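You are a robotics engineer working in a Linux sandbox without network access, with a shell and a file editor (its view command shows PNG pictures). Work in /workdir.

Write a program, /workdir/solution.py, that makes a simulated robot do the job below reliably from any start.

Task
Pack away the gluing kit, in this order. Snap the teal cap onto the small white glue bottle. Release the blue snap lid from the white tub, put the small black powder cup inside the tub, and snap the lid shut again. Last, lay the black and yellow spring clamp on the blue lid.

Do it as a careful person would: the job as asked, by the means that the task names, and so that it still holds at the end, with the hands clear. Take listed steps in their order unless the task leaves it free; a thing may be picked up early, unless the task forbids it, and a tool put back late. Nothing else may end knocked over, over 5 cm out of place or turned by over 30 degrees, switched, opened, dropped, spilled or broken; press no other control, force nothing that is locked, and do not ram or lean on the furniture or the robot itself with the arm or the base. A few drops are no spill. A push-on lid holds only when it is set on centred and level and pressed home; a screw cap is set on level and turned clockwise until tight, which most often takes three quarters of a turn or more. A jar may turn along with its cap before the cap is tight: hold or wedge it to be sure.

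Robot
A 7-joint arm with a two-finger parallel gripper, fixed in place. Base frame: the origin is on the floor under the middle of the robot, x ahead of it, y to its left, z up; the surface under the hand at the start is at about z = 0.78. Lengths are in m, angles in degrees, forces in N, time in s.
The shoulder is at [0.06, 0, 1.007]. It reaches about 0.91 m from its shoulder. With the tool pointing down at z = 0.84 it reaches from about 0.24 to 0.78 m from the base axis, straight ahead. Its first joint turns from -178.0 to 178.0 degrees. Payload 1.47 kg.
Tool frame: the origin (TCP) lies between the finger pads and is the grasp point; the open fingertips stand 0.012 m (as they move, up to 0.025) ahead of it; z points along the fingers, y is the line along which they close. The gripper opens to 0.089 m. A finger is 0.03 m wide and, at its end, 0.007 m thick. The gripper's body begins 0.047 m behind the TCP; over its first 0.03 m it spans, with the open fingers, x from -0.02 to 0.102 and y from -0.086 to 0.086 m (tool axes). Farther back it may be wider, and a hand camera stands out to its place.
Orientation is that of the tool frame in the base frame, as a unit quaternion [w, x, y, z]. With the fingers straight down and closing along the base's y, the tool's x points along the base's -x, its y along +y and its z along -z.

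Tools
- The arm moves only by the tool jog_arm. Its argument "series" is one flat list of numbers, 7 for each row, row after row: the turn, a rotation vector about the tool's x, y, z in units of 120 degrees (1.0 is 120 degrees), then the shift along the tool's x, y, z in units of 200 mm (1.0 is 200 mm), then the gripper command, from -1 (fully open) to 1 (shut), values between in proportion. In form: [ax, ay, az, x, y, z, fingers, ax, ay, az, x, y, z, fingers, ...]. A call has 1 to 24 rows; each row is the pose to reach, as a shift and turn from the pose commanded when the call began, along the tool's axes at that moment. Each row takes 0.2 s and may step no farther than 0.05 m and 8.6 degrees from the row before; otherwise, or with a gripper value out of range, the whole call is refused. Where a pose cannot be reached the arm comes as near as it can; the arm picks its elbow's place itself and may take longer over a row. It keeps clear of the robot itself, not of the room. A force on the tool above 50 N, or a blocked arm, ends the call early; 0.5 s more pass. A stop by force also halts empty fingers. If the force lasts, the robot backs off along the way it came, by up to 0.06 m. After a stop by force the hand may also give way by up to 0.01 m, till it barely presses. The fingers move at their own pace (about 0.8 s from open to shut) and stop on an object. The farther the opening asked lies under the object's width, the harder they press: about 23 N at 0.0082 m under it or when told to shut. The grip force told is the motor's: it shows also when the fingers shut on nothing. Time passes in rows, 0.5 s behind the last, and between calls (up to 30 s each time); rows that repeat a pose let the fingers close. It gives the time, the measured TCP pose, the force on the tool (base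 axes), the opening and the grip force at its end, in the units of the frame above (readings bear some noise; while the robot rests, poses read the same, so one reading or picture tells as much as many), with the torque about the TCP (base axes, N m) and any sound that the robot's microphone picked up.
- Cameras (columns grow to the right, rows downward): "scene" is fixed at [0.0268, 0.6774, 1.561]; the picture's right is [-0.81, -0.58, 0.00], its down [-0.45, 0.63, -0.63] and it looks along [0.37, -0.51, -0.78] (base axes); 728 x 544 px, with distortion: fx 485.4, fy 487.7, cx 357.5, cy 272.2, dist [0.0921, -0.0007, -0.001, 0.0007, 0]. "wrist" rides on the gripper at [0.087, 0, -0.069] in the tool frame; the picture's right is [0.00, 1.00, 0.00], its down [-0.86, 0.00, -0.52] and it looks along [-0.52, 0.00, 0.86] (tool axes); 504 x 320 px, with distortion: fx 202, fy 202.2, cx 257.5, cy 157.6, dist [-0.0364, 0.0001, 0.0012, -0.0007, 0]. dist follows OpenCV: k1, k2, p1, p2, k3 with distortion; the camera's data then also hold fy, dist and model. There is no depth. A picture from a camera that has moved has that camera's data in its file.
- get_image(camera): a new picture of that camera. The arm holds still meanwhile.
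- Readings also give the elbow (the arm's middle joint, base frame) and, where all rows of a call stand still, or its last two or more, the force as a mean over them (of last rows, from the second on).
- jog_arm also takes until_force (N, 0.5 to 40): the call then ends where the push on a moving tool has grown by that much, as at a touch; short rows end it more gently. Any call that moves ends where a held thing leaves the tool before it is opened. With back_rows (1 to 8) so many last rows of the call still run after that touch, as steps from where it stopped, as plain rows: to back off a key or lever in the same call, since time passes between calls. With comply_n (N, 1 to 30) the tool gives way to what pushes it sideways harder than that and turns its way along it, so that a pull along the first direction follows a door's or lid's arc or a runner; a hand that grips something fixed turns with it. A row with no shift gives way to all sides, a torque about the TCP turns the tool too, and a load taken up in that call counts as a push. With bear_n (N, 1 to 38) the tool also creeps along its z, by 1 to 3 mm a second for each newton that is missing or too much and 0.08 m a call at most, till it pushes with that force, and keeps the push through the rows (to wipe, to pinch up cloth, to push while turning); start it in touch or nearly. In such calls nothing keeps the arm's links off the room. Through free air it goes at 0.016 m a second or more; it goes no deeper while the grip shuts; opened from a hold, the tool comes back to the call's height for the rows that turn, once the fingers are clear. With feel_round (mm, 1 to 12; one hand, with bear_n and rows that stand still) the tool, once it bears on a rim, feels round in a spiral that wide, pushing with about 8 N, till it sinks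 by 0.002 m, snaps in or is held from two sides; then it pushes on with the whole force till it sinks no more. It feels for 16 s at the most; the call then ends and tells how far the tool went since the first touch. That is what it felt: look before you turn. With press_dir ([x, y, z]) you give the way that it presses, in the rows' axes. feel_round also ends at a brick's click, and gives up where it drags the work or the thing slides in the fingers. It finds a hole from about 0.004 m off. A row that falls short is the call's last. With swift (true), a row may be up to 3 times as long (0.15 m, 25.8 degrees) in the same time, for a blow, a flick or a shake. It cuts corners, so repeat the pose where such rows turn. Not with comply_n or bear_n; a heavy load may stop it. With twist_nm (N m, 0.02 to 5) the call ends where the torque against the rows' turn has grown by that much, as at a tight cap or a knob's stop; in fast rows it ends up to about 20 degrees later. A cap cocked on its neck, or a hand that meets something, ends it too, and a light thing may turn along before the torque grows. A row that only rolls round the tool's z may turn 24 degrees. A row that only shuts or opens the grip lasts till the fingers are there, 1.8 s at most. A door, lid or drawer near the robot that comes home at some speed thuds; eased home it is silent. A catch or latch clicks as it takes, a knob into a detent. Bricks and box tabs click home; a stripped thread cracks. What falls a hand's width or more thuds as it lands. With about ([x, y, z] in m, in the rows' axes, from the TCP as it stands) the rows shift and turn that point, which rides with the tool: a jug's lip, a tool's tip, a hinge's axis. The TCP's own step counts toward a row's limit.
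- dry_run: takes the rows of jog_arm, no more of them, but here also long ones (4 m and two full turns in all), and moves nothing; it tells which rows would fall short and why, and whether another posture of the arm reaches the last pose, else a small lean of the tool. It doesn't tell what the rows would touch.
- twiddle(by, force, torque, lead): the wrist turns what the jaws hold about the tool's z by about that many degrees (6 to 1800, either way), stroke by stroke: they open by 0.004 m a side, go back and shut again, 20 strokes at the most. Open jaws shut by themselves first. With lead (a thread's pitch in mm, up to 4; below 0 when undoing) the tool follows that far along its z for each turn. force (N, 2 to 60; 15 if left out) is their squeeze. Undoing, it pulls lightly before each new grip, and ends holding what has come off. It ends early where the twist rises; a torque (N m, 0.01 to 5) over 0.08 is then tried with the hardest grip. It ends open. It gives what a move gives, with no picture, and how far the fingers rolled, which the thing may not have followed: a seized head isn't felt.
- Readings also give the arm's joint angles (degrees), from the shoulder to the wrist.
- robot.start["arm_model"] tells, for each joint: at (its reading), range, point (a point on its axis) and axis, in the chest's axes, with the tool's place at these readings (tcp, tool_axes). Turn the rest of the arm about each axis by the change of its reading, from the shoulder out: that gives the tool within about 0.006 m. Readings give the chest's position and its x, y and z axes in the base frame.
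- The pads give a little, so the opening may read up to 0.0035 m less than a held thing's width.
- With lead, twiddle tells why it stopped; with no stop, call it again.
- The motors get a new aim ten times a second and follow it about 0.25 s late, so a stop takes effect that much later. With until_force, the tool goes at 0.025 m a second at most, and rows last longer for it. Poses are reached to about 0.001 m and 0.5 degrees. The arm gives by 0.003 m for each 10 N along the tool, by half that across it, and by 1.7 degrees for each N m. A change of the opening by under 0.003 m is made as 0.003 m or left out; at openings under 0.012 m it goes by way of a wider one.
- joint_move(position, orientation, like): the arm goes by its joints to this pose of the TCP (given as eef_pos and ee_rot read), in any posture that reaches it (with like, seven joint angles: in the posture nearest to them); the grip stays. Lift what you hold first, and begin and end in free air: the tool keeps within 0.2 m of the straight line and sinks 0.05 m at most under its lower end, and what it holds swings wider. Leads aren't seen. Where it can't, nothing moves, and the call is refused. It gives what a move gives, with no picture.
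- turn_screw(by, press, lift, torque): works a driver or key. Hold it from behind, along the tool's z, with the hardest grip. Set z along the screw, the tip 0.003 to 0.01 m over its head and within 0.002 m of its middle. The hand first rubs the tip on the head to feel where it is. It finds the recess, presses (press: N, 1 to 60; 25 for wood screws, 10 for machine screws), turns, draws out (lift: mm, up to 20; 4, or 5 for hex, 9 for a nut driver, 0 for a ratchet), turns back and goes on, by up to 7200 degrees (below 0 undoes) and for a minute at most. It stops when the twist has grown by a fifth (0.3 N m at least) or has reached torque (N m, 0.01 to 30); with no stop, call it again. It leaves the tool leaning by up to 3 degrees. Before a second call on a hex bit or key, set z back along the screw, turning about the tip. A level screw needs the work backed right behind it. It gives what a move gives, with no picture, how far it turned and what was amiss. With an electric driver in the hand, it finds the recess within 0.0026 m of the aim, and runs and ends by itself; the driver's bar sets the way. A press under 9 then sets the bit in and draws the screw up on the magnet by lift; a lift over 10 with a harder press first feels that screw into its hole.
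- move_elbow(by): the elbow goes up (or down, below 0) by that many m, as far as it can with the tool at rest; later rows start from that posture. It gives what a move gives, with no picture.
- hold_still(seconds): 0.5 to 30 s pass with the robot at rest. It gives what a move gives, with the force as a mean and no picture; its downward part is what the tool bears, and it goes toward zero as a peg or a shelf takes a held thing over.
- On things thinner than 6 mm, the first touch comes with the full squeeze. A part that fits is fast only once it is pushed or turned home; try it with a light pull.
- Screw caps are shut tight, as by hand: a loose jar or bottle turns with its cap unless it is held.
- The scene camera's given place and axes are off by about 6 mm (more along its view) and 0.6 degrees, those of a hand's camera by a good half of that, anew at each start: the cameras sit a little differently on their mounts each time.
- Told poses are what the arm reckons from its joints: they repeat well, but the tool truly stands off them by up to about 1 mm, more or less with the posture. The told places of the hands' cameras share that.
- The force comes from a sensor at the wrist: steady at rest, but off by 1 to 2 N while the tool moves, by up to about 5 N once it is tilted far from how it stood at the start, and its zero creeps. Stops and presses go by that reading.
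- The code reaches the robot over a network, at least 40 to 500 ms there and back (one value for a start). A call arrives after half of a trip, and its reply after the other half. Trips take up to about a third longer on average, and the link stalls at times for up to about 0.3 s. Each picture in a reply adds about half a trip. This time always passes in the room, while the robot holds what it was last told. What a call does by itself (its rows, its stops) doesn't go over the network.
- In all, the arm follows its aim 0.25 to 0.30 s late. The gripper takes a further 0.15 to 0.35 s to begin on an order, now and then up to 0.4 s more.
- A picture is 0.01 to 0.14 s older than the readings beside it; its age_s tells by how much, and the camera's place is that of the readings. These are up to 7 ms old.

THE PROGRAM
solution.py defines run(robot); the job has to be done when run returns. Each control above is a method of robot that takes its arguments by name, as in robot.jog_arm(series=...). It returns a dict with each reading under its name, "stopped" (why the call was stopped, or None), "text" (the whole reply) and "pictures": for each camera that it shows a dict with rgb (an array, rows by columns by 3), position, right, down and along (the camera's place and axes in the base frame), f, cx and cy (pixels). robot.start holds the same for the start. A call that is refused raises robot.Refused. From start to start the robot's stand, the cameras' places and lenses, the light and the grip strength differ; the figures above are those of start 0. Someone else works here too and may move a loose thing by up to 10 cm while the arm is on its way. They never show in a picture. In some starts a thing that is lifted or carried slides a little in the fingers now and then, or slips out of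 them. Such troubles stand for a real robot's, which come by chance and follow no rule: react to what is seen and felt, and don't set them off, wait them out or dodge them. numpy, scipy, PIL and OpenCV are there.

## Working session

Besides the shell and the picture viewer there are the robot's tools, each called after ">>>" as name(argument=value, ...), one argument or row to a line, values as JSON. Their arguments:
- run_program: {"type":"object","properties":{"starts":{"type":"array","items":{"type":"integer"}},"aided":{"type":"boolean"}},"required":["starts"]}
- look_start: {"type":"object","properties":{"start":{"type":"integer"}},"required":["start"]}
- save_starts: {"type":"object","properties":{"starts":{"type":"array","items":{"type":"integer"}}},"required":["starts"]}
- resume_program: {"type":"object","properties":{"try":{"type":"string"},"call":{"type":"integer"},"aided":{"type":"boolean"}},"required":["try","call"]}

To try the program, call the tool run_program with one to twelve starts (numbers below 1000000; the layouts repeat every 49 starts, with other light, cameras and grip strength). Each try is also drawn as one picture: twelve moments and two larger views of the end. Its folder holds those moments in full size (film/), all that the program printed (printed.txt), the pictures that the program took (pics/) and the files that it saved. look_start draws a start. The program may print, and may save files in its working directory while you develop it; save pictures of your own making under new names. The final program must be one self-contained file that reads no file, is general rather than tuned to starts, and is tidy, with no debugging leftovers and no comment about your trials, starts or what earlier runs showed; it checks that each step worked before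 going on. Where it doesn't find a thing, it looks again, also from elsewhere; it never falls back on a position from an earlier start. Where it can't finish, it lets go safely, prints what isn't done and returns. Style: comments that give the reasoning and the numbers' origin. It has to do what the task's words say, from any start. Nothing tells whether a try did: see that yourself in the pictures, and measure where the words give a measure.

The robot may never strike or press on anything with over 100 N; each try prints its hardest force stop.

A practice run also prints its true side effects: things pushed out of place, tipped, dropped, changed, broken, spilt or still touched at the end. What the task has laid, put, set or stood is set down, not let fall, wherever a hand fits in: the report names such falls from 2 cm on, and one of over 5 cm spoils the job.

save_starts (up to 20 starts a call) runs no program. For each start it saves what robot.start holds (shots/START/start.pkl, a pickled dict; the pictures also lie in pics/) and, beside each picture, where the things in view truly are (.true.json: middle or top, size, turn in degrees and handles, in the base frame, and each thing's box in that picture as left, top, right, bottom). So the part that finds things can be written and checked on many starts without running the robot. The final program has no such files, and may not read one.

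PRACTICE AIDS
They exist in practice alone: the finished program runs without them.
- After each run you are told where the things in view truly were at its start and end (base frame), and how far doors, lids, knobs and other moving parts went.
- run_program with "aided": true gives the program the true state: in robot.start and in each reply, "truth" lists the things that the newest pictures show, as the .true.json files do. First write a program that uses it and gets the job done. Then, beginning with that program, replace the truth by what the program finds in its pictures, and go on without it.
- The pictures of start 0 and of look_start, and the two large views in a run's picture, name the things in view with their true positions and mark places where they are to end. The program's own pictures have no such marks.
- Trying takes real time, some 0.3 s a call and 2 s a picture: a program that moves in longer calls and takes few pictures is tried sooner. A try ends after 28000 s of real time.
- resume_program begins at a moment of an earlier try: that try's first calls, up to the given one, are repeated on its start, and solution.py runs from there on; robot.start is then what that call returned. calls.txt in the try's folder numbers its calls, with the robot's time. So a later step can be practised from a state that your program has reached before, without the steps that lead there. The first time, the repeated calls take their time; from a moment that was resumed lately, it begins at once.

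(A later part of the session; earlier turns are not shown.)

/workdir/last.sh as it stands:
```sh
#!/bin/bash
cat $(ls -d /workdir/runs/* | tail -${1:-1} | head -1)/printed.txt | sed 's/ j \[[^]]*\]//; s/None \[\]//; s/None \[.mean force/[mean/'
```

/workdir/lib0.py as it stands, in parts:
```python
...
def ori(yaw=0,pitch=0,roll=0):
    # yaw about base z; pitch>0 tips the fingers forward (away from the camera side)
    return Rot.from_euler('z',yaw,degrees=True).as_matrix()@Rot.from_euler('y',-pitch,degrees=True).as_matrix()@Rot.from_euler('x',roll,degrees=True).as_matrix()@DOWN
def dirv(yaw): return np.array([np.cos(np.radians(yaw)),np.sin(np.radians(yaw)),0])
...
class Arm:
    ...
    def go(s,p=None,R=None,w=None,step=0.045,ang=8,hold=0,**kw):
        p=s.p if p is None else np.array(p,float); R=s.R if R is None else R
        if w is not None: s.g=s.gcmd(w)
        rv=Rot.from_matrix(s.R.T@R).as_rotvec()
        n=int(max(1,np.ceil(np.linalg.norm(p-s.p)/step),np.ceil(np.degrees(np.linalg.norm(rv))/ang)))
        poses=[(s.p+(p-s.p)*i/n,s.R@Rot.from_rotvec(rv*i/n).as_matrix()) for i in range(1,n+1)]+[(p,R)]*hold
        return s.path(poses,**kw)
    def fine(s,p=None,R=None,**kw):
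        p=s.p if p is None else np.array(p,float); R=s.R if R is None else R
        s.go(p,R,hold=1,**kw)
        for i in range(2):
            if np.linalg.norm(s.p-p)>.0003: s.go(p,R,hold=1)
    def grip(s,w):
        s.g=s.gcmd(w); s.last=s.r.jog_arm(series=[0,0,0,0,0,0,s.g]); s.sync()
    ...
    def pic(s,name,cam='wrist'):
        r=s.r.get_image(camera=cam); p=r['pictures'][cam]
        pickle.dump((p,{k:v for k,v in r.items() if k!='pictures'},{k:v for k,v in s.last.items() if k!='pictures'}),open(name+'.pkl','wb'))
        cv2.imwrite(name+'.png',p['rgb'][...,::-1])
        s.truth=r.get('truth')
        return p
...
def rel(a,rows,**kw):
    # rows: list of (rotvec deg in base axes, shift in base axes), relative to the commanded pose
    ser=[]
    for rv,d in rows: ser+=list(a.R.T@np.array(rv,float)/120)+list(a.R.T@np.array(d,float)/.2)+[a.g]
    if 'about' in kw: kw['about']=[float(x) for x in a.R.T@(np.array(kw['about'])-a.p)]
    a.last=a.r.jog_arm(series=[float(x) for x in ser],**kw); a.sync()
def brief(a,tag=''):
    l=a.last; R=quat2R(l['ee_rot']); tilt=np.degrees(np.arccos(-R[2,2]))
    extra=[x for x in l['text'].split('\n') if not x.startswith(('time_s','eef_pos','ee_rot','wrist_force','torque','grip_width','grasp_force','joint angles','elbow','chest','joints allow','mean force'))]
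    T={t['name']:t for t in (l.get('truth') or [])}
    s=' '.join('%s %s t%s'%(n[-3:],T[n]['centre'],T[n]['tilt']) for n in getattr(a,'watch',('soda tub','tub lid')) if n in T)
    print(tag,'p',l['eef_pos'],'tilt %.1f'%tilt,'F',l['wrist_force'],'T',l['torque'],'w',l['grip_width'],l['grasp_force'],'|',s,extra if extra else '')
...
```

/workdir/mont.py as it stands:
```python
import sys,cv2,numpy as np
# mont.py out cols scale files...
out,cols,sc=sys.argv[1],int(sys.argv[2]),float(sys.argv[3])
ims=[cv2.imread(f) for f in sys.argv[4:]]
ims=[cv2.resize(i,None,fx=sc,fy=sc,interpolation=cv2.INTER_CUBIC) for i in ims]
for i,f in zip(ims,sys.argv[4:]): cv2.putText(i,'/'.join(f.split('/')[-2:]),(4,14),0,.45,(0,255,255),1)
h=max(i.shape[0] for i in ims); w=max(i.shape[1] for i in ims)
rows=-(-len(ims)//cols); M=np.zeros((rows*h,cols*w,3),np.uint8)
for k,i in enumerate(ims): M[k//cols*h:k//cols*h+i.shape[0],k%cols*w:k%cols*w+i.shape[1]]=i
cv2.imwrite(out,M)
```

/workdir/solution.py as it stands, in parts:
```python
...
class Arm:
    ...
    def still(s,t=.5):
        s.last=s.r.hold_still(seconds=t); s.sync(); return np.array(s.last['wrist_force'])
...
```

View /workdir/pics/m1.png

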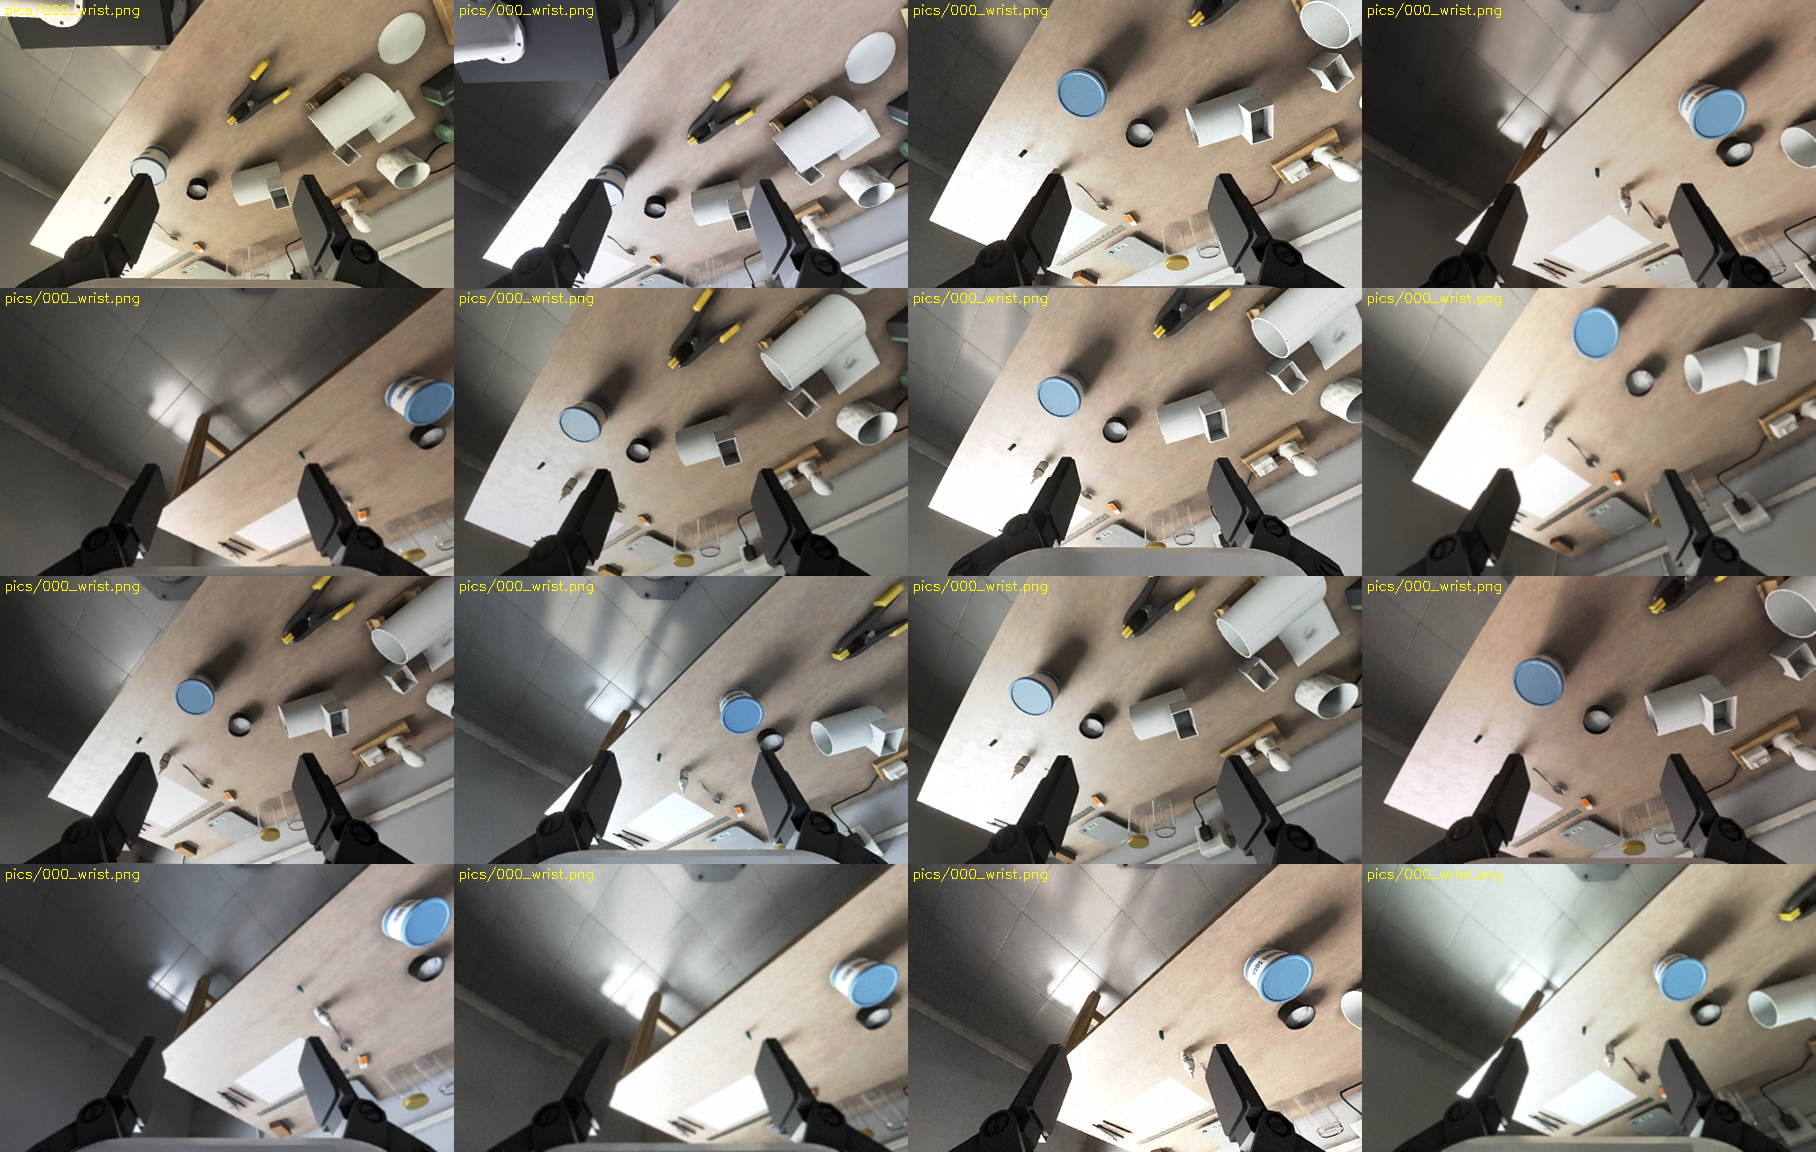

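```bash
cd /workdir; cat runs/014_start14/calls.txt | cut -c1-120; sed -n '/^O=np/,$p' runs/014_start14/solution.py; sed -n '/^O=np/,$p' runs/013_start14/solution.py
```

```text
1 4.3 s joint_move
2 6.8 s jog_arm
3 6.9 s get_image
4 8.7 s jog_arm
5 9.7 s jog_arm
6 10.7 s jog_arm
7 11.6 s jog_arm
8 11.7 s get_image
9 11.8 s get_image
10 15.6 s jog_arm
11 16.6 s jog_arm
12 17.6 s jog_arm
13 18.5 s jog_arm
14 18.6 s get_image
15 20.5 s jog_arm
16 21.5 s hold_still
17 23.3 s jog_arm
18 24.7 s jog_arm
19 24.7 s get_image
20 26.1 s jog_arm
21 26.2 s get_image
22 27.7 s jog_arm
23 29.3 s jog_arm
24 30.5 s jog_arm
25 31.4 s jog_arm
26 31.5 s get_image
27 32.7 s jog_arm
28 35.7 s jog_arm
29 36.8 s jog_arm
30 37.8 s jog_arm
31 38.8 s jog_arm
32 38.8 s get_image
33 40.8 s jog_arm
34 42.7 s jog_arm
35 43.9 s jog_arm
36 43.9 s get_image
37 45.1 s jog_arm
38 46.1 s jog_arm
39 47.7 s jog_arm
40 48.9 s jog_arm
41 50.0 s jog_arm
42 50.1 s get_image
43 51.7 s jog_arm
44 52.8 s jog_arm
45 52.9 s get_image
46 54.3 s jog_arm
47 55.7 s jog_arm
48 55.7 s get_image
49 57.3 s jog_arm
50 58.3 s jog_arm
51 59.3 s jog_arm
52 59.3 s get_image
53 61.8 s jog_arm
54 61.8 s get_image
55 63.4 s jog_arm
56 64.8 s jog_arm
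57 64.9 s get_image
58 66.5 s jog_arm
59 68.6 s jog_arm
60 70.0 s jog_arm
61 71.7 s jog_arm
62 72.7 s jog_arm
63 74.4 s jog_arm
64 75.2 s jog_arm
65 76.9 s jog_arm
66 78.5 s jog_arm
67 78.5 s get_image
68 79.9 s jog_arm
69 80.9 s jog_arm
70 81.8 s jog_arm
71 81.9 s get_image
72 83.9 s jog_arm
73 83.9 s get_image
74 85.1 s jog_arm
75 85.9 s jog_arm
76 86.0 s get_image
77 87.8 s jog_arm
78 88.7 s jog_arm
79 89.7 s jog_arm
80 90.7 s jog_arm
81 92.5 s jog_arm
82 94.0 s jog_arm
83 95.6 s jog_arm
84 97.2 s jog_arm
85 98.7 s jog_arm
86 99.7 s jog_arm
87 99.7 s get_image
O=np.zeros(3)
def tr(a,n):
    for t in a.last['truth']:
        if t['name']==n: return np.array(t['centre'])
def run(robot):
    a=Arm(robot); a.g=1; a.watch=('soda tub','tub lid','small powder cup','spring clamp')
    y=-100; d=-dirv(y)
    brief(a); a.grip(.089); brief(a,'open'); a.go(a.p-d*.03+Z*.0,step=.01); brief(a); a.go(a.p-d*.05+Z*.01); a.pic('a0'); brief(a)
    a.go(a.p+Z*.1); y=-45; u=dirv(y)
    lid=tr(a,'tub lid')*[1,1,0]
    a.go(lid+Z*.95,ori(y)); a.show()
    a.fine(lid+u*.031+Z*.88,ori(y)); a.pic('a1'); a.go(lid+u*.031+Z*.856,step=.004,until_force=3); brief(a,'down')
    a.grip(0); brief(a,'grip'); a.go(a.p+Z*.025,step=.01); a.pic('a2'); brief(a,'lift')
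    spot=lid+[.11,-.06,0]
    a.go(spot+u*.031+Z*.88); a.go(spot+u*.031+Z*.805); a.go(a.p-Z*.02,step=.003,until_force=2); brief(a,'set')
    a.grip(.089); a.go(a.p+Z*.09); a.pic('a3'); brief(a)
    cup=tr(a,'small powder cup')*[1,1,0]; tub=tr(a,'soda tub')*[1,1,0]
    a.go(cup+Z*.89,w=.025); a.fine(cup+Z*.825,ori(y)); brief(a,'in'); a.pic('a4')
    a.grip(.06); brief(a,'spread'); a.go(a.p+Z*.075,step=.02); a.pic('a5'); brief(a,'up')
    a.fine(tub+Z*.9,ori(y)); a.pic('a6'); a.go(a.p-Z*.08,step=.004,until_force=3); brief(a,'cup down'); a.pic('a7')
    a.grip(.025); brief(a); a.go(a.p+Z*.08,step=.02); a.pic('a8'); brief(a)
    a.grip(.089); lid=tr(a,'tub lid')*[1,1,0]; tub=tr(a,'soda tub')*[1,1,0]
    a.go(lid+u*.031+Z*.9); a.fine(lid+u*.031+Z*.81,ori(y)); a.go(a.p-Z*.015,step=.003,until_force=2); brief(a,'table')
    a.go(a.p+Z*.002); a.grip(0); brief(a,'grip'); a.go(a.p+Z*.085,step=.02); a.pic('a9'); brief(a)
    off=(a.p-tr(a,'tub lid'))*[1,1,0]
    a.fine(tub+off+Z*.875,ori(y)); a.pic('b0'); a.go(a.p-Z*.03,step=.003,until_force=2); brief(a,'lid down'); a.pic('b1')
    a.grip(.089); a.go(a.p+Z*.04); a.pic('b2'); brief(a); a.grip(0)
    a.fine(tub+Z*.89,ori(y)); a.go(a.p-Z*.02,step=.003,until_force=2); brief(a,'touch')
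    for f in (5,10,15,20,25,30,35):
        rel(a,[(O,O)]*5,bear_n=f); brief(a,'bear')
        if 'heard' in a.last['text']: break
    a.go(a.p+Z*.05); brief(a); a.pic('b3')
O=np.zeros(3)
def run(robot):
    a=Arm(robot); a.watch=('glue cap','instant glue bottle')
    cap=np.array([.6081,.0283,0]); bot=np.array([.6788,.099,0]); y=-45
    a.home([.5,.05,1.05],y)
    a.go(cap+Z*.87,w=.04); a.fine(cap+Z*.85,ori(y)); a.pic('c0'); a.fine(cap+Z*.818,ori(y),step=.01); a.pic('c1'); brief(a)
    a.grip(0); a.pic('c2'); brief(a,'grip')
    a.go(cap+Z*.915,step=.02); a.pic('c3'); brief(a,'up')
    a.fine(bot+Z*.912+dirv(y)*.002,ori(y)); a.pic('c4'); brief(a,'over')
    a.go(a.p-Z*.035,step=.003,until_force=3); a.pic('c5'); brief(a,'touch')
    for f in (5,10,15,20,25,30):
        rel(a,[(O,O)]*5,bear_n=f); brief(a,'bear')
        if 'heard' in a.last['text']: break
    a.pic('c6')
    a.go(a.p+Z*.001); brief(a)
    a.grip(.04); a.pic('c7'); brief(a)
    a.go(a.p+Z*.03); a.pic('c8'); brief(a); print(a.truth)
```

```bash
cd /workdir; cat lib0.py > solution.py; cat >> solution.py <<'EOF'
def tr(a,n):
    for t in a.last['truth']:
        if t['name']==n: return np.array(t['centre'])
def run(robot):
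    a=Arm(robot); a.watch=('soda tub','tub lid','small powder cup','spring clamp')
    y=-45; u=dirv(y); brief(a)
    cup=tr(a,'small powder cup')*[1,1,0]; tub=tr(a,'soda tub')*[1,1,0]; lid=tr(a,'tub lid')*[1,1,0]
    a.go(cup+Z*.89,w=.022); a.fine(cup+Z*(.813+.0235-.012),ori(y)); brief(a,'in')
    a.grip(.036); brief(a,'spread'); a.go(a.p+Z*.052,step=.01); a.pic('a5'); brief(a,'up')
    a.fine(tub+Z*a.p[2],ori(y),step=.02); a.pic('a6'); brief(a,'over'); a.go(a.p-Z*.06,step=.004,until_force=1.5); brief(a,'cup down'); a.pic('a7')
    a.go(a.p+Z*.001); a.grip(.022); brief(a); a.go(a.p+Z*.08,step=.02); a.pic('a8'); brief(a)
    a.grip(.089); tub=tr(a,'soda tub')*[1,1,0]
    a.go(lid+u*.031+Z*.9); a.fine(lid+u*.031+Z*.81,ori(y)); a.go(a.p-Z*.025,step=.003,until_force=2); brief(a,'table')
    a.go(a.p+Z*.004); a.grip(0); brief(a,'grip'); a.go(a.p+Z*.085,step=.02); a.pic('a9'); brief(a)
    off=(a.p-tr(a,'tub lid'))*[1,1,0]
    a.fine(tub+off+Z*.875,ori(y)); a.pic('b0'); a.go(a.p-Z*.03,step=.003,until_force=2); brief(a,'lid down'); a.pic('b1')
    a.grip(.089); a.go(a.p+Z*.04); a.pic('b2'); brief(a); a.grip(0)
    a.fine(tub+Z*.89,ori(y)); a.go(a.p-Z*.02,step=.003,until_force=2); brief(a,'touch')
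    for f in (5,10,15,20,25,30,35):
        rel(a,[(O,O)]*5,bear_n=f); brief(a,'bear')
        if 'heard' in a.last['text']: break
    a.go(a.p+Z*.08,w=.089); brief(a); a.pic('b3')
    c=np.array([.285,.495,0])+dirv(45)*.015
    a.go(c+Z*.97); a.go(c+Z*.92,ori(y,-31)); a.pic('c0');  a.go(c+Z*.87,ori(y)); a.pic('c1'); print(a.truth)
    a.go(c+Z*.85+dirv(y)*.04,ori(y,-31)); a.pic('c2')
EOF
```

```text
(no output)
```

>>> resume_program(
  try="014_start14",
  call=42,
  aided=true,
)

```text
start 14: the program ran to its end; ended at 110 s after 52 calls; force stops 0; side effects: soda tub was pushed out of place; picture: runs/018_start14/film.png
truly, at the start (base frame, m): instant glue bottle middle [0.679, 0.099, 0.823], turned -45.0 degrees; soda tub middle [0.438, 0.226, 0.815], turned -45.0 degrees; small powder cup middle [0.544, 0.333, 0.796], turned -45.0 degrees; spring clamp middle [0.285, 0.495, 0.792], turned -45.0 degrees; tub lid middle [0.438, 0.226, 0.848], turned -45.0 degrees; glue cap middle [0.608, 0.029, 0.794], turned -45.0 degrees
truly, at the end (base frame, m): instant glue bottle middle [0.679, 0.099, 0.823], turned -45.0 degrees; soda tub middle [0.388, 0.176, 0.815], turned -50.0 degrees; small powder cup middle [0.441, 0.23, 0.796], turned -45.0 degrees; spring clamp middle [0.285, 0.495, 0.792], turned -45.0 degrees; tub lid middle [0.388, 0.176, 0.848], turned -53.0 degrees; pipe lamp body middle [0.494, 0.508, 0.836], turned -69.0 degrees; marked pipe middle [0.276, 0.672, 0.848], turned -45.0 degrees; pipe cradle middle [0.276, 0.672, 0.798], turned -45.0 degrees; bracket box middle [0.399, 0.725, 0.8], turned -37.0 degrees; back plate middle [0.314, 0.824, 0.781], turned -41.0 degrees; top disc middle [0.141, 0.778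, 0.781], turned -45.0 degrees; short pipe middle [0.445, 0.898, 0.815], turned 55.0 degrees; drill battery middle [0.217, 0.902, 0.806], turned -45.0 degrees
F [-2.9, -1.4, 13.7] T [-0.01, 0.01, -0.01] w 0.0 22.1 | tub [0.389, 0.177, 0.815] t0 lid [0.389, 0.177, 0.849] t0 cup [0.441, 0.23, 0.796] t0 amp [0.285, 0.495, 0.792] t2 
bear p [0.39, 0.1769, 0.8766] tilt 0.2 F [-5.2, -2.9, 19.9] T [-0.03, 0.07, 0.0] w 0.0 22.9 | tub [0.389, 0.177, 0.815] t0 lid [0.389, 0.177, 0.848] t0 cup [0.441, 0.23, 0.796] t0 amp [0.285, 0.495, 0.792] t2 ['heard: snap']
 p [0.3887, 0.176, 0.9466] tilt 0.3 F [-0.3, 0.1, -0.1] T [-0.01, -0.03, -0.01] w 0.0888 0.1 | tub [0.388, 0.176, 0.815] t0 lid [0.388, 0.176, 0.848] t0 cup [0.441, 0.23, 0.796] t0 amp [0.285, 0.495, 0.792] t2 
[{'name': 'instant glue bottle', 'centre': [0.679, 0.099, 0.823], 'size': [0.028, 0.028, 0.086], 'yaw': -45.0, 'tilt': 0, 'foot_top_z': [0.78, 0.866]}, {'name': 'soda tub', 'centre': [0.388, 0.176, 0.815], 'size': [0.084, 0.084, 0.069], 'yaw': -50.0, 'tilt': 0, 'foot_top_z': [0.78, 0.849]}, {'name': 'small powder cup', 'centre': [0.441, 0.23, 0.796], 'size': [0.064, 0.064, 0.033], 'yaw': -45.0, 'tilt': 0, 'foot_top_z': [0.78, 0.813]}, {'name': 'spring clamp', 'centre': [0.285, 0.495, 0.792], 'size': [0.152, 0.043, 0.023], 'yaw': -45.0, 'tilt': 2, 'foot_top_z': [0.779, 0.806], 'handles': [[0.244, 0.506, 0.791]]}, {'name': 'tub lid', 'centre': [0.388, 0.176, 0.848], 'size': [0.092, 0.092, 0.01], 'yaw': -53.0, 'tilt': 0, 'foot_top_z': [0.843, 0.853]}, {'name': 'marked pipe', 'centre': [0.276, 0.672, 0.848], 'size': [0.129, 0.089, 0.089], 'yaw': -45.0, 'tilt': 0, 'foot_top_z': [0.803, 0.892]}, {'name': 'pipe cradle', 'centre': [0.276, 0.672, 0.798], 'size': [0.1, 0.09, 0.036], 'yaw': -45.0, 'tilt': 0, 'foot_top_z': [0.78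, 0.816]}, {'name': 'pipe lamp body', 'centre': [0.494, 0.508, 0.836], 'size': [0.129, 0.089, 0.112], 'yaw': -69.0, 'tilt': 0, 'foot_top_z': [0.78, 0.892]}, {'name': 'bracket box', 'centre': [0.399, 0.725, 0.8], 'size': [0.04, 0.07, 0.04], 'yaw': -37.0, 'tilt': 0, 'foot_top_z': [0.78, 0.82]}, {'name': 'top disc', 'centre': [0.141, 0.778, 0.781], 'size': [0.094, 0.094, 0.002], 'yaw': -45.0, 'tilt': 0, 'foot_top_z': [0.78, 0.782]}, {'name': 'back plate', 'centre': [0.314, 0.824, 0.781], 'size': [0.1, 0.106, 0.002], 'yaw': -41.0, 'tilt': 0, 'foot_top_z': [0.78, 0.782]}, {'name': 'drill battery', 'centre': [0.217, 0.902, 0.806], 'size': [0.077, 0.052, 0.036], 'yaw': -45.0, 'tilt': 90, 'foot_top_z': [0.78, 0.832]}, {'name': 'short pipe', 'centre': [0.445, 0.898, 0.815], 'size': [0.089, 0.091, 0.07], 'yaw': 55.0, 'tilt': 0, 'foot_top_z': [0.78, 0.85]}]
```

```bash
cd /workdir; ./last.sh | cut -c1-250 | head -16; python3 mont.py pics/m1.png 3 1.2 runs/018_start14/{a5,a6,a7,a8,a9,b0,c0,c1,c2}.png
```

```text
 p [0.5705, 0.1432, 0.8851] tilt 0.4 F [-0.1, -0.2, 0.2] T [0.02, -0.01, 0.0] w 0.0888 0.1 | tub [0.441, 0.23, 0.815] t0 lid [0.548, 0.168, 0.785] t0 cup [0.544, 0.333, 0.796] t0 amp [0.285, 0.495, 0.792] t2 ['taken']
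in p [0.5444, 0.3333, 0.8247] tilt 0.2 F [-0.2, 0.0, 0.3] T [-0.01, -0.02, -0.02] w 0.0216 0.0 | tub [0.441, 0.23, 0.815] t0 lid [0.548, 0.168, 0.785] t0 cup [0.544, 0.333, 0.796] t0 amp [0.285, 0.495, 0.792] t2 
spread p [0.5434, 0.3336, 0.8246] tilt 0.2 F [-0.2, -0.1, 0.3] T [0.0, -0.05, -0.01] w 0.0353 0.1 | tub [0.441, 0.23, 0.815] t0 lid [0.548, 0.168, 0.785] t0 cup [0.544, 0.333, 0.797] t1 amp [0.285, 0.495, 0.792] t2 
up p [0.5438, 0.3329, 0.8762] tilt 0.2 F [-0.2, -0.2, -0.7] T [0.04, -0.03, -0.01] w 0.0353 0.0 | tub [0.441, 0.23, 0.815] t0 lid [0.548, 0.168, 0.785] t0 cup [0.544, 0.332, 0.848] t1 amp [0.285, 0.495, 0.792] t2 
over p [0.4412, 0.2305, 0.8754] tilt 0.5 F [-0.1, -0.3, -0.4] T [0.05, -0.03, -0.01] w 0.0353 0.1 | tub [0.389, 0.178, 0.815] t0 lid [0.548, 0.168, 0.785] t0 cup [0.442, 0.23, 0.847] t1 amp [0.285, 0.495, 0.792] t2 
cup down p [0.4423, 0.2295, 0.8308] tilt 0.6 F [-0.2, 0.1, -0.6] T [-0.02, -0.04, -0.01] w 0.0353 0.0 | tub [0.388, 0.177, 0.815] t0 lid [0.548, 0.168, 0.785] t0 cup [0.442, 0.229, 0.803] t1 amp [0.285, 0.495, 0.792] t2 ["stopped in row 14: the force
 p [0.4413, 0.2302, 0.8318] tilt 0.5 F [-0.3, -0.3, 0.0] T [0.04, -0.04, -0.02] w 0.0216 0.0 | tub [0.388, 0.176, 0.815] t0 lid [0.548, 0.168, 0.785] t0 cup [0.441, 0.23, 0.796] t0 amp [0.285, 0.495, 0.792] t2 
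 p [0.4407, 0.23, 0.9119] tilt 0.5 F [-0.5, 0.1, 0.0] T [-0.01, -0.06, -0.01] w 0.0216 0.1 | tub [0.388, 0.176, 0.815] t0 lid [0.548, 0.168, 0.785] t0 cup [0.441, 0.23, 0.796] t0 amp [0.285, 0.495, 0.792] t2 
table p [0.5702, 0.1454, 0.7924] tilt 0.2 F [0.2, -0.3, 0.8] T [-0.03, 0.02, 0.01] w 0.0884 0.6 | tub [0.388, 0.176, 0.815] t0 lid [0.548, 0.168, 0.785] t0 cup [0.441, 0.23, 0.796] t0 amp [0.285, 0.495, 0.792] t2 ["stopped in row 8: the force on the 
grip p [0.5696, 0.1464, 0.7967] tilt 0.2 F [-0.3, 0.0, 0.0] T [-0.01, -0.04, -0.01] w 0.0853 28.0 | tub [0.388, 0.176, 0.815] t0 lid [0.548, 0.168, 0.785] t0 cup [0.441, 0.23, 0.796] t0 amp [0.285, 0.495, 0.792] t2 
 p [0.5696, 0.1463, 0.8812] tilt 0.2 F [-0.6, -0.1, -0.4] T [0.02, -0.09, -0.02] w 0.0853 27.8 | tub [0.388, 0.176, 0.815] t0 lid [0.548, 0.168, 0.869] t0 cup [0.441, 0.23, 0.796] t0 amp [0.285, 0.495, 0.792] t2 
lid down p [0.4098, 0.1545, 0.8615] tilt 0.1 F [-0.2, 0.2, 0.3] T [-0.02, -0.06, -0.02] w 0.0853 27.3 | tub [0.388, 0.176, 0.815] t0 lid [0.388, 0.176, 0.849] t0 cup [0.441, 0.23, 0.796] t0 amp [0.285, 0.495, 0.792] t2 ["stopped in row 7: the force o
 p [0.4089, 0.1535, 0.9005] tilt 0.1 F [-0.5, -0.2, -0.2] T [0.04, -0.05, -0.01] w 0.0888 0.0 | tub [0.388, 0.176, 0.815] t0 lid [0.388, 0.176, 0.849] t0 cup [0.441, 0.23, 0.796] t0 amp [0.285, 0.495, 0.792] t2 
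touch p [0.389, 0.1761, 0.8784] tilt 0.3 F [-0.5, 0.1, 0.6] T [-0.01, -0.05, -0.01] w 0.0 21.3 | tub [0.388, 0.177, 0.815] t0 lid [0.388, 0.177, 0.849] t0 cup [0.441, 0.23, 0.796] t0 amp [0.285, 0.495, 0.792] t2 ["stopped in row 6: the force on the t
bear p [0.3889, 0.1764, 0.8782] tilt 0.1 F [0.1, -0.2, 3.8] T [0.03, -0.06, -0.02] w 0.0 21.4 | tub [0.388, 0.177, 0.815] t0 lid [0.388, 0.177, 0.849] t0 cup [0.441, 0.23, 0.796] t0 amp [0.285, 0.495, 0.792] t2 
bear p [0.3894, 0.1764, 0.878] tilt 0.1 F [-2.7, -1.0, 9.7] T [0.0, -0.02, -0.01] w 0.0 22.5 | tub [0.388, 0.177, 0.815] t0 lid [0.389, 0.177, 0.849] t0 cup [0.441, 0.23, 0.796] t0 amp [0.285, 0.495, 0.792] t2 
```

View /workdir/pics/m1.png

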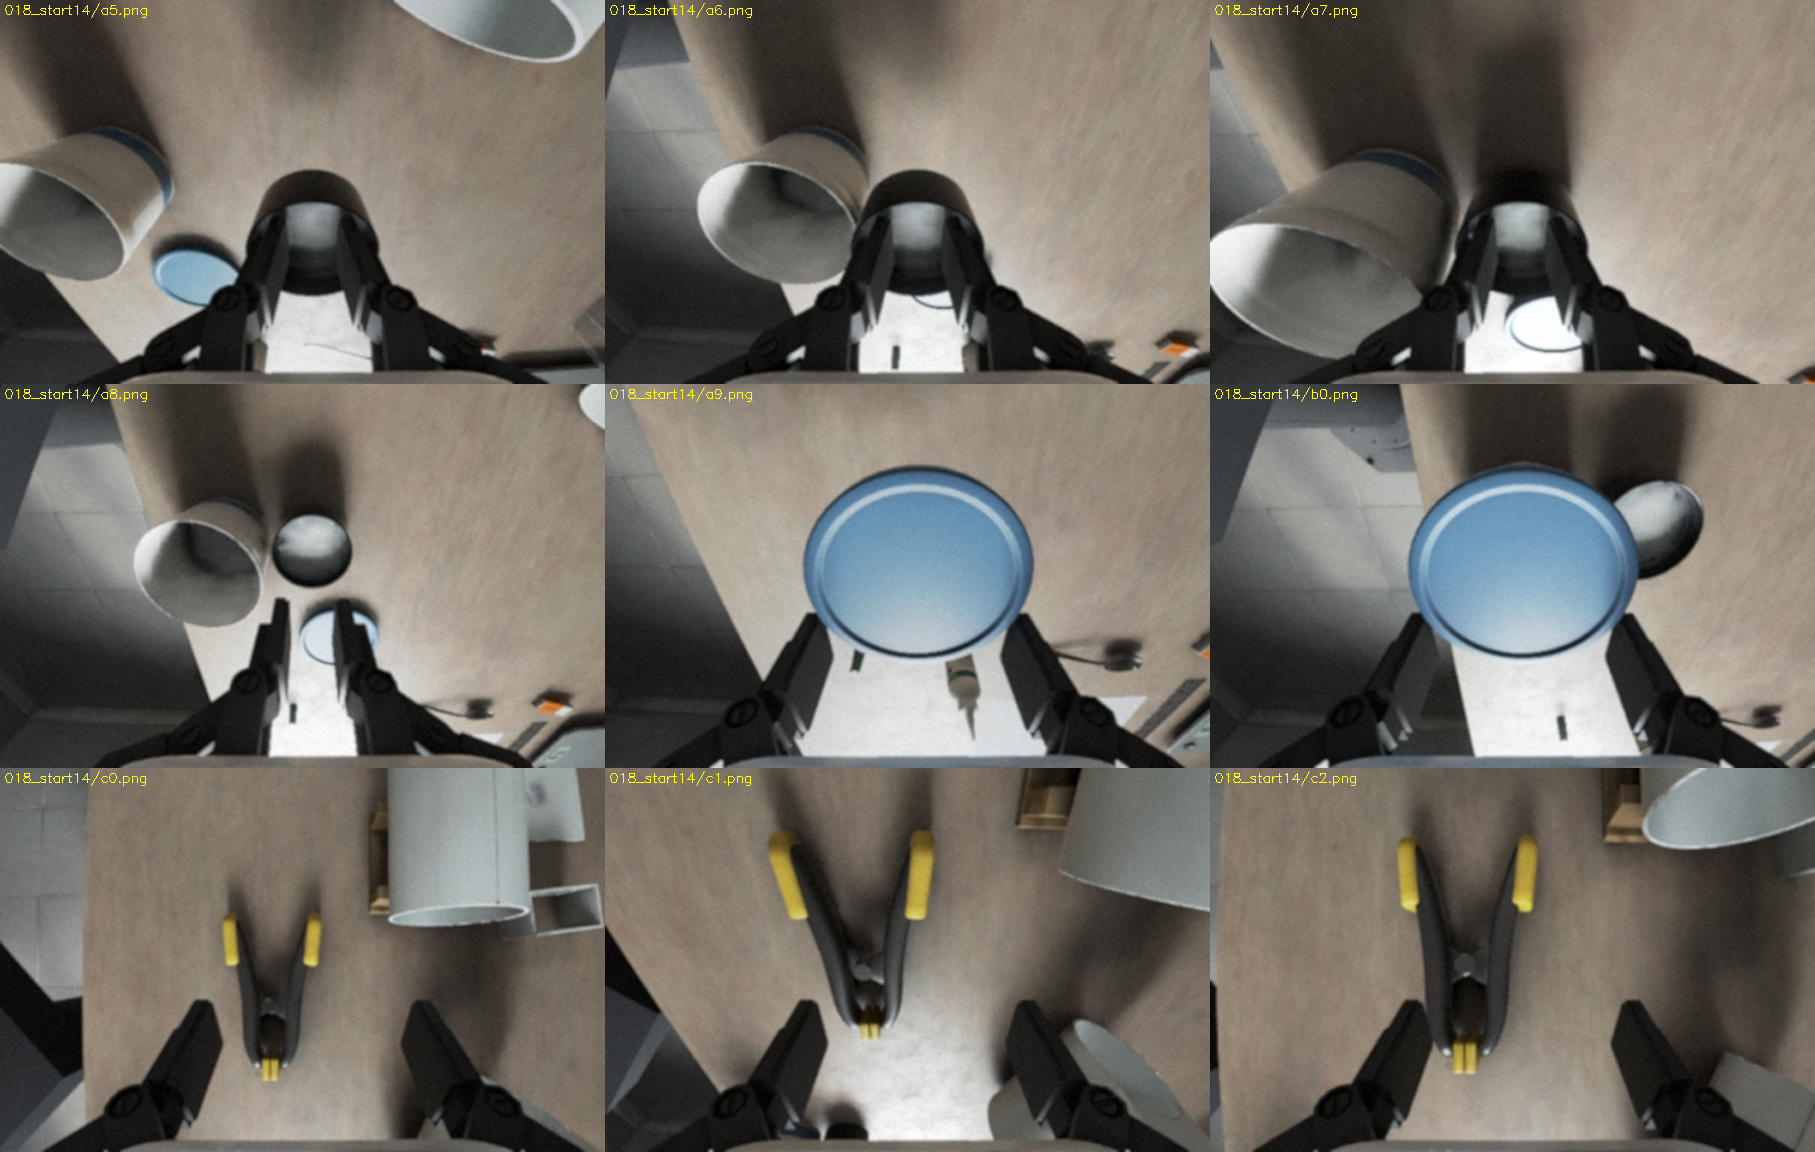

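```bash
cd /workdir; python3 - <<'EOF'
s=open('solution.py').read()
s=s.replace("a.go(a.p+Z*.052,step=.01)","a.go(a.p+Z*.085,step=.015)").replace("a.go(a.p-Z*.06,step=.004,until_force=1.5); brief(a,'cup down')","a.go(a.p-Z*.09,step=.004,until_force=1.5); brief(a,'cup down')")
s=s[:s.index("    c=np.array([.285")]+'''    c=np.array([.285,.495,0])-dirv(45)*.016; tub=tr(a,'soda tub')*[1,1,0]
    a.go(c+Z*.97); a.go(c+Z*.92,ori(y,-31)); a.pic('c0')
    g=c+u*.01
    a.go(g+Z*.86,ori(y),w=.075); a.fine(g+Z*.83,ori(y)); a.pic('c1'); a.go(g+Z*.806,step=.004,until_force=3); brief(a,'down')
    a.grip(0); brief(a,'grip'); a.pic('c2'); a.go(a.p+Z*.02,step=.01); a.still(1); brief(a,'up'); a.go(a.p+Z*.075,step=.02); a.still(1); brief(a,'up'); a.pic('c3')
    a.fine(tub+u*.01+Z*.9,ori(y)); a.pic('c4'); a.go(a.p-Z*.03,step=.003,until_force=2); brief(a,'laid'); a.pic('c5')
    a.grip(.07); brief(a); a.go(a.p+Z*.06,step=.02); a.pic('c6'); a.still(3); brief(a)
'''
open('solution.py','w').write(s)
EOF
```

```text
(no output)
```

>>> resume_program(
  try="014_start14",
  call=42,
  aided=true,
)

```text
start 14: the program ran to its end; ended at 136 s after 71 calls; force stops 0; side effects: none; picture: runs/019_start14/film.png
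truly, at the start (base frame, m): instant glue bottle middle [0.679, 0.099, 0.823], turned -45.0 degrees; soda tub middle [0.438, 0.226, 0.815], turned -45.0 degrees; small powder cup middle [0.544, 0.333, 0.796], turned -45.0 degrees; spring clamp middle [0.285, 0.495, 0.792], turned -45.0 degrees; tub lid middle [0.438, 0.226, 0.848], turned -45.0 degrees; glue cap middle [0.608, 0.029, 0.794], turned -45.0 degrees
truly, at the end (base frame, m): instant glue bottle middle [0.679, 0.099, 0.823], turned -45.0 degrees; soda tub middle [0.442, 0.23, 0.815], turned -49.0 degrees; spring clamp middle [0.455, 0.249, 0.865], turned -42.0 degrees; tub lid middle [0.442, 0.23, 0.848], turned -53.0 degrees; glue cap middle [0.608, 0.029, 0.794], turned -45.0 degrees; pipe lamp body middle [0.494, 0.508, 0.836], turned -69.0 degrees; teaspoon middle [0.774, 0.188, 0.787], turned 37.0 degrees
2 
bear p [0.4422, 0.2307, 0.878] tilt 0.2 F [-3.1, -0.9, 9.4] T [-0.02, -0.01, -0.02] w 0.0 22.1 | tub [0.441, 0.23, 0.815] t0 lid [0.441, 0.23, 0.849] t0 cup [0.443, 0.229, 0.806] t2 amp [0.285, 0.495, 0.792] t2 
bear p [0.4424, 0.231, 0.8778] tilt 0.4 F [-3.7, -2.7, 14.6] T [-0.03, 0.02, -0.01] w 0.0 21.6 | tub [0.441, 0.23, 0.815] t0 lid [0.441, 0.23, 0.849] t0 cup [0.443, 0.229, 0.806] t2 amp [0.285, 0.495, 0.792] t2 
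bear p [0.4434, 0.2315, 0.8766] tilt 0.7 F [-3.7, -2.0, 19.2] T [-0.05, 0.07, -0.01] w 0.0 21.7 | tub [0.443, 0.231, 0.815] t0 lid [0.443, 0.231, 0.848] t0 cup [0.445, 0.23, 0.806] t2 amp [0.285, 0.495, 0.792] t2 ['heard: snap']
 p [0.4422, 0.2302, 0.946] tilt 0.3 F [-0.5, 0.2, -0.2] T [-0.02, -0.07, -0.02] w 0.0888 0.1 | tub [0.442, 0.23, 0.815] t0 lid [0.442, 0.23, 0.848] t0 cup [0.444, 0.229, 0.806] t2 amp [0.285, 0.495, 0.792] t2 
down p [0.281, 0.4763, 0.8059] tilt 0.1 F [-0.3, 0.0, 0.3] T [0.0, -0.03, -0.01] w 0.0748 0.0 | tub [0.442, 0.23, 0.815] t0 lid [0.442, 0.23, 0.848] t0 cup [0.444, 0.229, 0.806] t2 amp [0.285, 0.495, 0.792] t2 
grip p [0.281, 0.4764, 0.806] tilt 0.2 F [-0.5, -0.3, 0.4] T [-0.02, -0.05, -0.02] w 0.0596 28.2 | tub [0.442, 0.23, 0.815] t0 lid [0.442, 0.23, 0.848] t0 cup [0.444, 0.229, 0.806] t2 amp [0.287, 0.501, 0.793] t1 
up p [0.2815, 0.4764, 0.826] tilt 0.2 F [-0.2, 0.1, -1.0] T [-0.02, -0.03, -0.01] w 0.0596 28.0 | tub [0.442, 0.23, 0.815] t0 lid [0.442, 0.23, 0.848] t0 cup [0.444, 0.229, 0.806] t2 amp [0.287, 0.501, 0.813] t2 
up p [0.2809, 0.4761, 0.9008] tilt 0.0 F [-0.2, 0.1, -0.8] T [-0.02, -0.04, -0.02] w 0.0596 27.6 | tub [0.442, 0.23, 0.815] t0 lid [0.442, 0.23, 0.848] t0 cup [0.444, 0.229, 0.806] t2 amp [0.287, 0.501, 0.888] t2 
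laid p [0.4488, 0.2232, 0.8791] tilt 0.1 F [-0.3, 0.0, 0.6] T [0.0, -0.04, -0.01] w 0.0596 27.9 | tub [0.442, 0.23, 0.815] t0 lid [0.442, 0.23, 0.848] t0 cup [0.444, 0.23, 0.806] t2 amp [0.455, 0.248, 0.866] t2 ["stopped in row 10: the force on the tool changed by as much as was asked; the commanded pose now lies on the row's line, as far along as the tool got"]
 p [0.4488, 0.2232, 0.8791] tilt 0.1 F [-0.2, 0.1, 0.2] T [-0.02, -0.03, -0.01] w 0.0703 0.1 | tub [0.442, 0.23, 0.815] t0 lid [0.442, 0.23, 0.848] t0 cup [0.444, 0.23, 0.806] t2 amp [0.455, 0.249, 0.865] t3 
 p [0.449, 0.2226, 0.9385] tilt 0.1 F [-0.2, 0.3, 0.1] T [-0.04, -0.02, -0.02] w 0.0703 0.1 | tub [0.442, 0.23, 0.815] t0 lid [0.442, 0.23, 0.848] t0 cup [0.444, 0.23, 0.806] t2 amp [0.455, 0.249, 0.865] t3
```

```bash
cd /workdir; ./last.sh | cut -c1-250; python3 mont.py pics/m1.png 4 1 runs/019_start14/{a5,a6,a7,a8,c0,c1,c2,c3,c4,c5,c6,b3}.png
```

```text
 p [0.5706, 0.1435, 0.8852] tilt 0.4 F [-0.1, -0.2, 0.2] T [0.02, -0.01, 0.0] w 0.0888 0.1 | tub [0.441, 0.23, 0.815] t0 lid [0.548, 0.168, 0.785] t0 cup [0.544, 0.333, 0.796] t0 amp [0.285, 0.495, 0.792] t2 ['taken']
in p [0.5439, 0.3339, 0.8243] tilt 0.1 F [-0.2, 0.1, 0.3] T [-0.02, -0.03, -0.02] w 0.0216 0.0 | tub [0.441, 0.23, 0.815] t0 lid [0.548, 0.168, 0.785] t0 cup [0.544, 0.333, 0.796] t0 amp [0.285, 0.495, 0.792] t2 
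spread p [0.544, 0.3338, 0.8244] tilt 0.1 F [-0.1, -0.2, 0.4] T [-0.02, -0.05, -0.01] w 0.0353 0.0 | tub [0.441, 0.23, 0.815] t0 lid [0.548, 0.168, 0.785] t0 cup [0.545, 0.333, 0.797] t1 amp [0.285, 0.495, 0.792] t2 
up p [0.5441, 0.3337, 0.9086] tilt 0.1 F [-0.4, 0.0, -0.7] T [0.0, -0.05, -0.01] w 0.0353 0.1 | tub [0.441, 0.23, 0.815] t0 lid [0.548, 0.168, 0.785] t0 cup [0.545, 0.333, 0.881] t1 amp [0.285, 0.495, 0.792] t2 
over p [0.4417, 0.2304, 0.909] tilt 0.2 F [-0.3, -0.1, -0.5] T [0.02, -0.04, -0.01] w 0.0353 0.1 | tub [0.441, 0.23, 0.815] t0 lid [0.548, 0.168, 0.785] t0 cup [0.442, 0.23, 0.881] t1 amp [0.285, 0.495, 0.792] t2 
cup down p [0.4423, 0.2297, 0.8324] tilt 0.1 F [-0.3, 0.0, 0.0] T [0.03, -0.02, -0.01] w 0.0353 0.0 | tub [0.441, 0.23, 0.815] t0 lid [0.548, 0.168, 0.785] t0 cup [0.443, 0.229, 0.806] t1 amp [0.285, 0.495, 0.792] t2 ["stopped in row 22: the force on
 p [0.4425, 0.2301, 0.8341] tilt 0.2 F [-0.1, 0.0, 0.1] T [-0.01, -0.02, -0.02] w 0.0216 0.0 | tub [0.441, 0.23, 0.815] t0 lid [0.548, 0.168, 0.785] t0 cup [0.443, 0.229, 0.806] t3 amp [0.285, 0.495, 0.792] t2 
 p [0.4415, 0.2303, 0.9142] tilt 0.3 F [-0.1, 0.1, 0.4] T [0.0, 0.0, -0.01] w 0.0216 0.1 | tub [0.441, 0.23, 0.815] t0 lid [0.548, 0.168, 0.785] t0 cup [0.443, 0.229, 0.806] t3 amp [0.285, 0.495, 0.792] t2 
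table p [0.5697, 0.1457, 0.7921] tilt 0.3 F [-0.7, -0.2, 0.6] T [-0.03, -0.01, -0.02] w 0.0888 0.3 | tub [0.441, 0.23, 0.815] t0 lid [0.548, 0.168, 0.785] t0 cup [0.443, 0.229, 0.806] t3 amp [0.285, 0.495, 0.792] t2 ["stopped in row 9: the force on t
grip p [0.5701, 0.1456, 0.7965] tilt 0.4 F [-0.2, 0.1, 0.1] T [-0.02, -0.03, -0.01] w 0.0844 27.5 | tub [0.441, 0.23, 0.815] t0 lid [0.548, 0.168, 0.785] t0 cup [0.443, 0.229, 0.806] t3 amp [0.285, 0.495, 0.792] t2 
 p [0.5709, 0.1453, 0.8816] tilt 0.4 F [-0.5, -0.1, -0.2] T [0.02, -0.07, -0.01] w 0.0844 27.6 | tub [0.441, 0.23, 0.815] t0 lid [0.549, 0.168, 0.87] t0 cup [0.443, 0.229, 0.806] t3 amp [0.285, 0.495, 0.792] t2 
lid down p [0.4632, 0.207, 0.861] tilt 0.3 F [-0.4, 0.0, 0.5] T [0.0, -0.08, -0.01] w 0.0844 27.5 | tub [0.441, 0.23, 0.815] t0 lid [0.441, 0.229, 0.85] t0 cup [0.443, 0.229, 0.806] t2 amp [0.285, 0.495, 0.792] t2 ["stopped in row 7: the force on the
 p [0.4623, 0.2071, 0.9012] tilt 0.1 F [-0.3, 0.1, -0.1] T [-0.02, -0.05, -0.02] w 0.0888 0.1 | tub [0.441, 0.23, 0.815] t0 lid [0.44, 0.23, 0.849] t0 cup [0.443, 0.229, 0.806] t3 amp [0.285, 0.495, 0.792] t2 
touch p [0.4414, 0.2303, 0.8784] tilt 0.0 F [-0.5, -0.3, 0.8] T [0.01, -0.06, -0.01] w 0.0 22.0 | tub [0.441, 0.23, 0.815] t0 lid [0.44, 0.229, 0.849] t0 cup [0.443, 0.229, 0.806] t2 amp [0.285, 0.495, 0.792] t2 ["stopped in row 6: the force on the t
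bear p [0.4419, 0.2304, 0.8782] tilt 0.3 F [-0.6, 0.4, 4.9] T [-0.01, -0.06, -0.02] w 0.0 22.3 | tub [0.441, 0.23, 0.815] t0 lid [0.441, 0.23, 0.849] t0 cup [0.443, 0.229, 0.806] t2 amp [0.285, 0.495, 0.792] t2 
bear p [0.4422, 0.2307, 0.878] tilt 0.2 F [-3.1, -0.9, 9.4] T [-0.02, -0.01, -0.02] w 0.0 22.1 | tub [0.441, 0.23, 0.815] t0 lid [0.441, 0.23, 0.849] t0 cup [0.443, 0.229, 0.806] t2 amp [0.285, 0.495, 0.792] t2 
bear p [0.4424, 0.231, 0.8778] tilt 0.4 F [-3.7, -2.7, 14.6] T [-0.03, 0.02, -0.01] w 0.0 21.6 | tub [0.441, 0.23, 0.815] t0 lid [0.441, 0.23, 0.849] t0 cup [0.443, 0.229, 0.806] t2 amp [0.285, 0.495, 0.792] t2 
bear p [0.4434, 0.2315, 0.8766] tilt 0.7 F [-3.7, -2.0, 19.2] T [-0.05, 0.07, -0.01] w 0.0 21.7 | tub [0.443, 0.231, 0.815] t0 lid [0.443, 0.231, 0.848] t0 cup [0.445, 0.23, 0.806] t2 amp [0.285, 0.495, 0.792] t2 ['heard: snap']
 p [0.4422, 0.2302, 0.946] tilt 0.3 F [-0.5, 0.2, -0.2] T [-0.02, -0.07, -0.02] w 0.0888 0.1 | tub [0.442, 0.23, 0.815] t0 lid [0.442, 0.23, 0.848] t0 cup [0.444, 0.229, 0.806] t2 amp [0.285, 0.495, 0.792] t2 
down p [0.281, 0.4763, 0.8059] tilt 0.1 F [-0.3, 0.0, 0.3] T [0.0, -0.03, -0.01] w 0.0748 0.0 | tub [0.442, 0.23, 0.815] t0 lid [0.442, 0.23, 0.848] t0 cup [0.444, 0.229, 0.806] t2 amp [0.285, 0.495, 0.792] t2 
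grip p [0.281, 0.4764, 0.806] tilt 0.2 F [-0.5, -0.3, 0.4] T [-0.02, -0.05, -0.02] w 0.0596 28.2 | tub [0.442, 0.23, 0.815] t0 lid [0.442, 0.23, 0.848] t0 cup [0.444, 0.229, 0.806] t2 amp [0.287, 0.501, 0.793] t1 
up p [0.2815, 0.4764, 0.826] tilt 0.2 F [-0.2, 0.1, -1.0] T [-0.02, -0.03, -0.01] w 0.0596 28.0 | tub [0.442, 0.23, 0.815] t0 lid [0.442, 0.23, 0.848] t0 cup [0.444, 0.229, 0.806] t2 amp [0.287, 0.501, 0.813] t2 
up p [0.2809, 0.4761, 0.9008] tilt 0.0 F [-0.2, 0.1, -0.8] T [-0.02, -0.04, -0.02] w 0.0596 27.6 | tub [0.442, 0.23, 0.815] t0 lid [0.442, 0.23, 0.848] t0 cup [0.444, 0.229, 0.806] t2 amp [0.287, 0.501, 0.888] t2 
laid p [0.4488, 0.2232, 0.8791] tilt 0.1 F [-0.3, 0.0, 0.6] T [0.0, -0.04, -0.01] w 0.0596 27.9 | tub [0.442, 0.23, 0.815] t0 lid [0.442, 0.23, 0.848] t0 cup [0.444, 0.23, 0.806] t2 amp [0.455, 0.248, 0.866] t2 ["stopped in row 10: the force on the t
 p [0.4488, 0.2232, 0.8791] tilt 0.1 F [-0.2, 0.1, 0.2] T [-0.02, -0.03, -0.01] w 0.0703 0.1 | tub [0.442, 0.23, 0.815] t0 lid [0.442, 0.23, 0.848] t0 cup [0.444, 0.23, 0.806] t2 amp [0.455, 0.249, 0.865] t3 
 p [0.449, 0.2226, 0.9385] tilt 0.1 F [-0.2, 0.3, 0.1] T [-0.04, -0.02, -0.02] w 0.0703 0.1 | tub [0.442, 0.23, 0.815] t0 lid [0.442, 0.23, 0.848] t0 cup [0.444, 0.23, 0.806] t2 amp [0.455, 0.249, 0.865] t3 
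```

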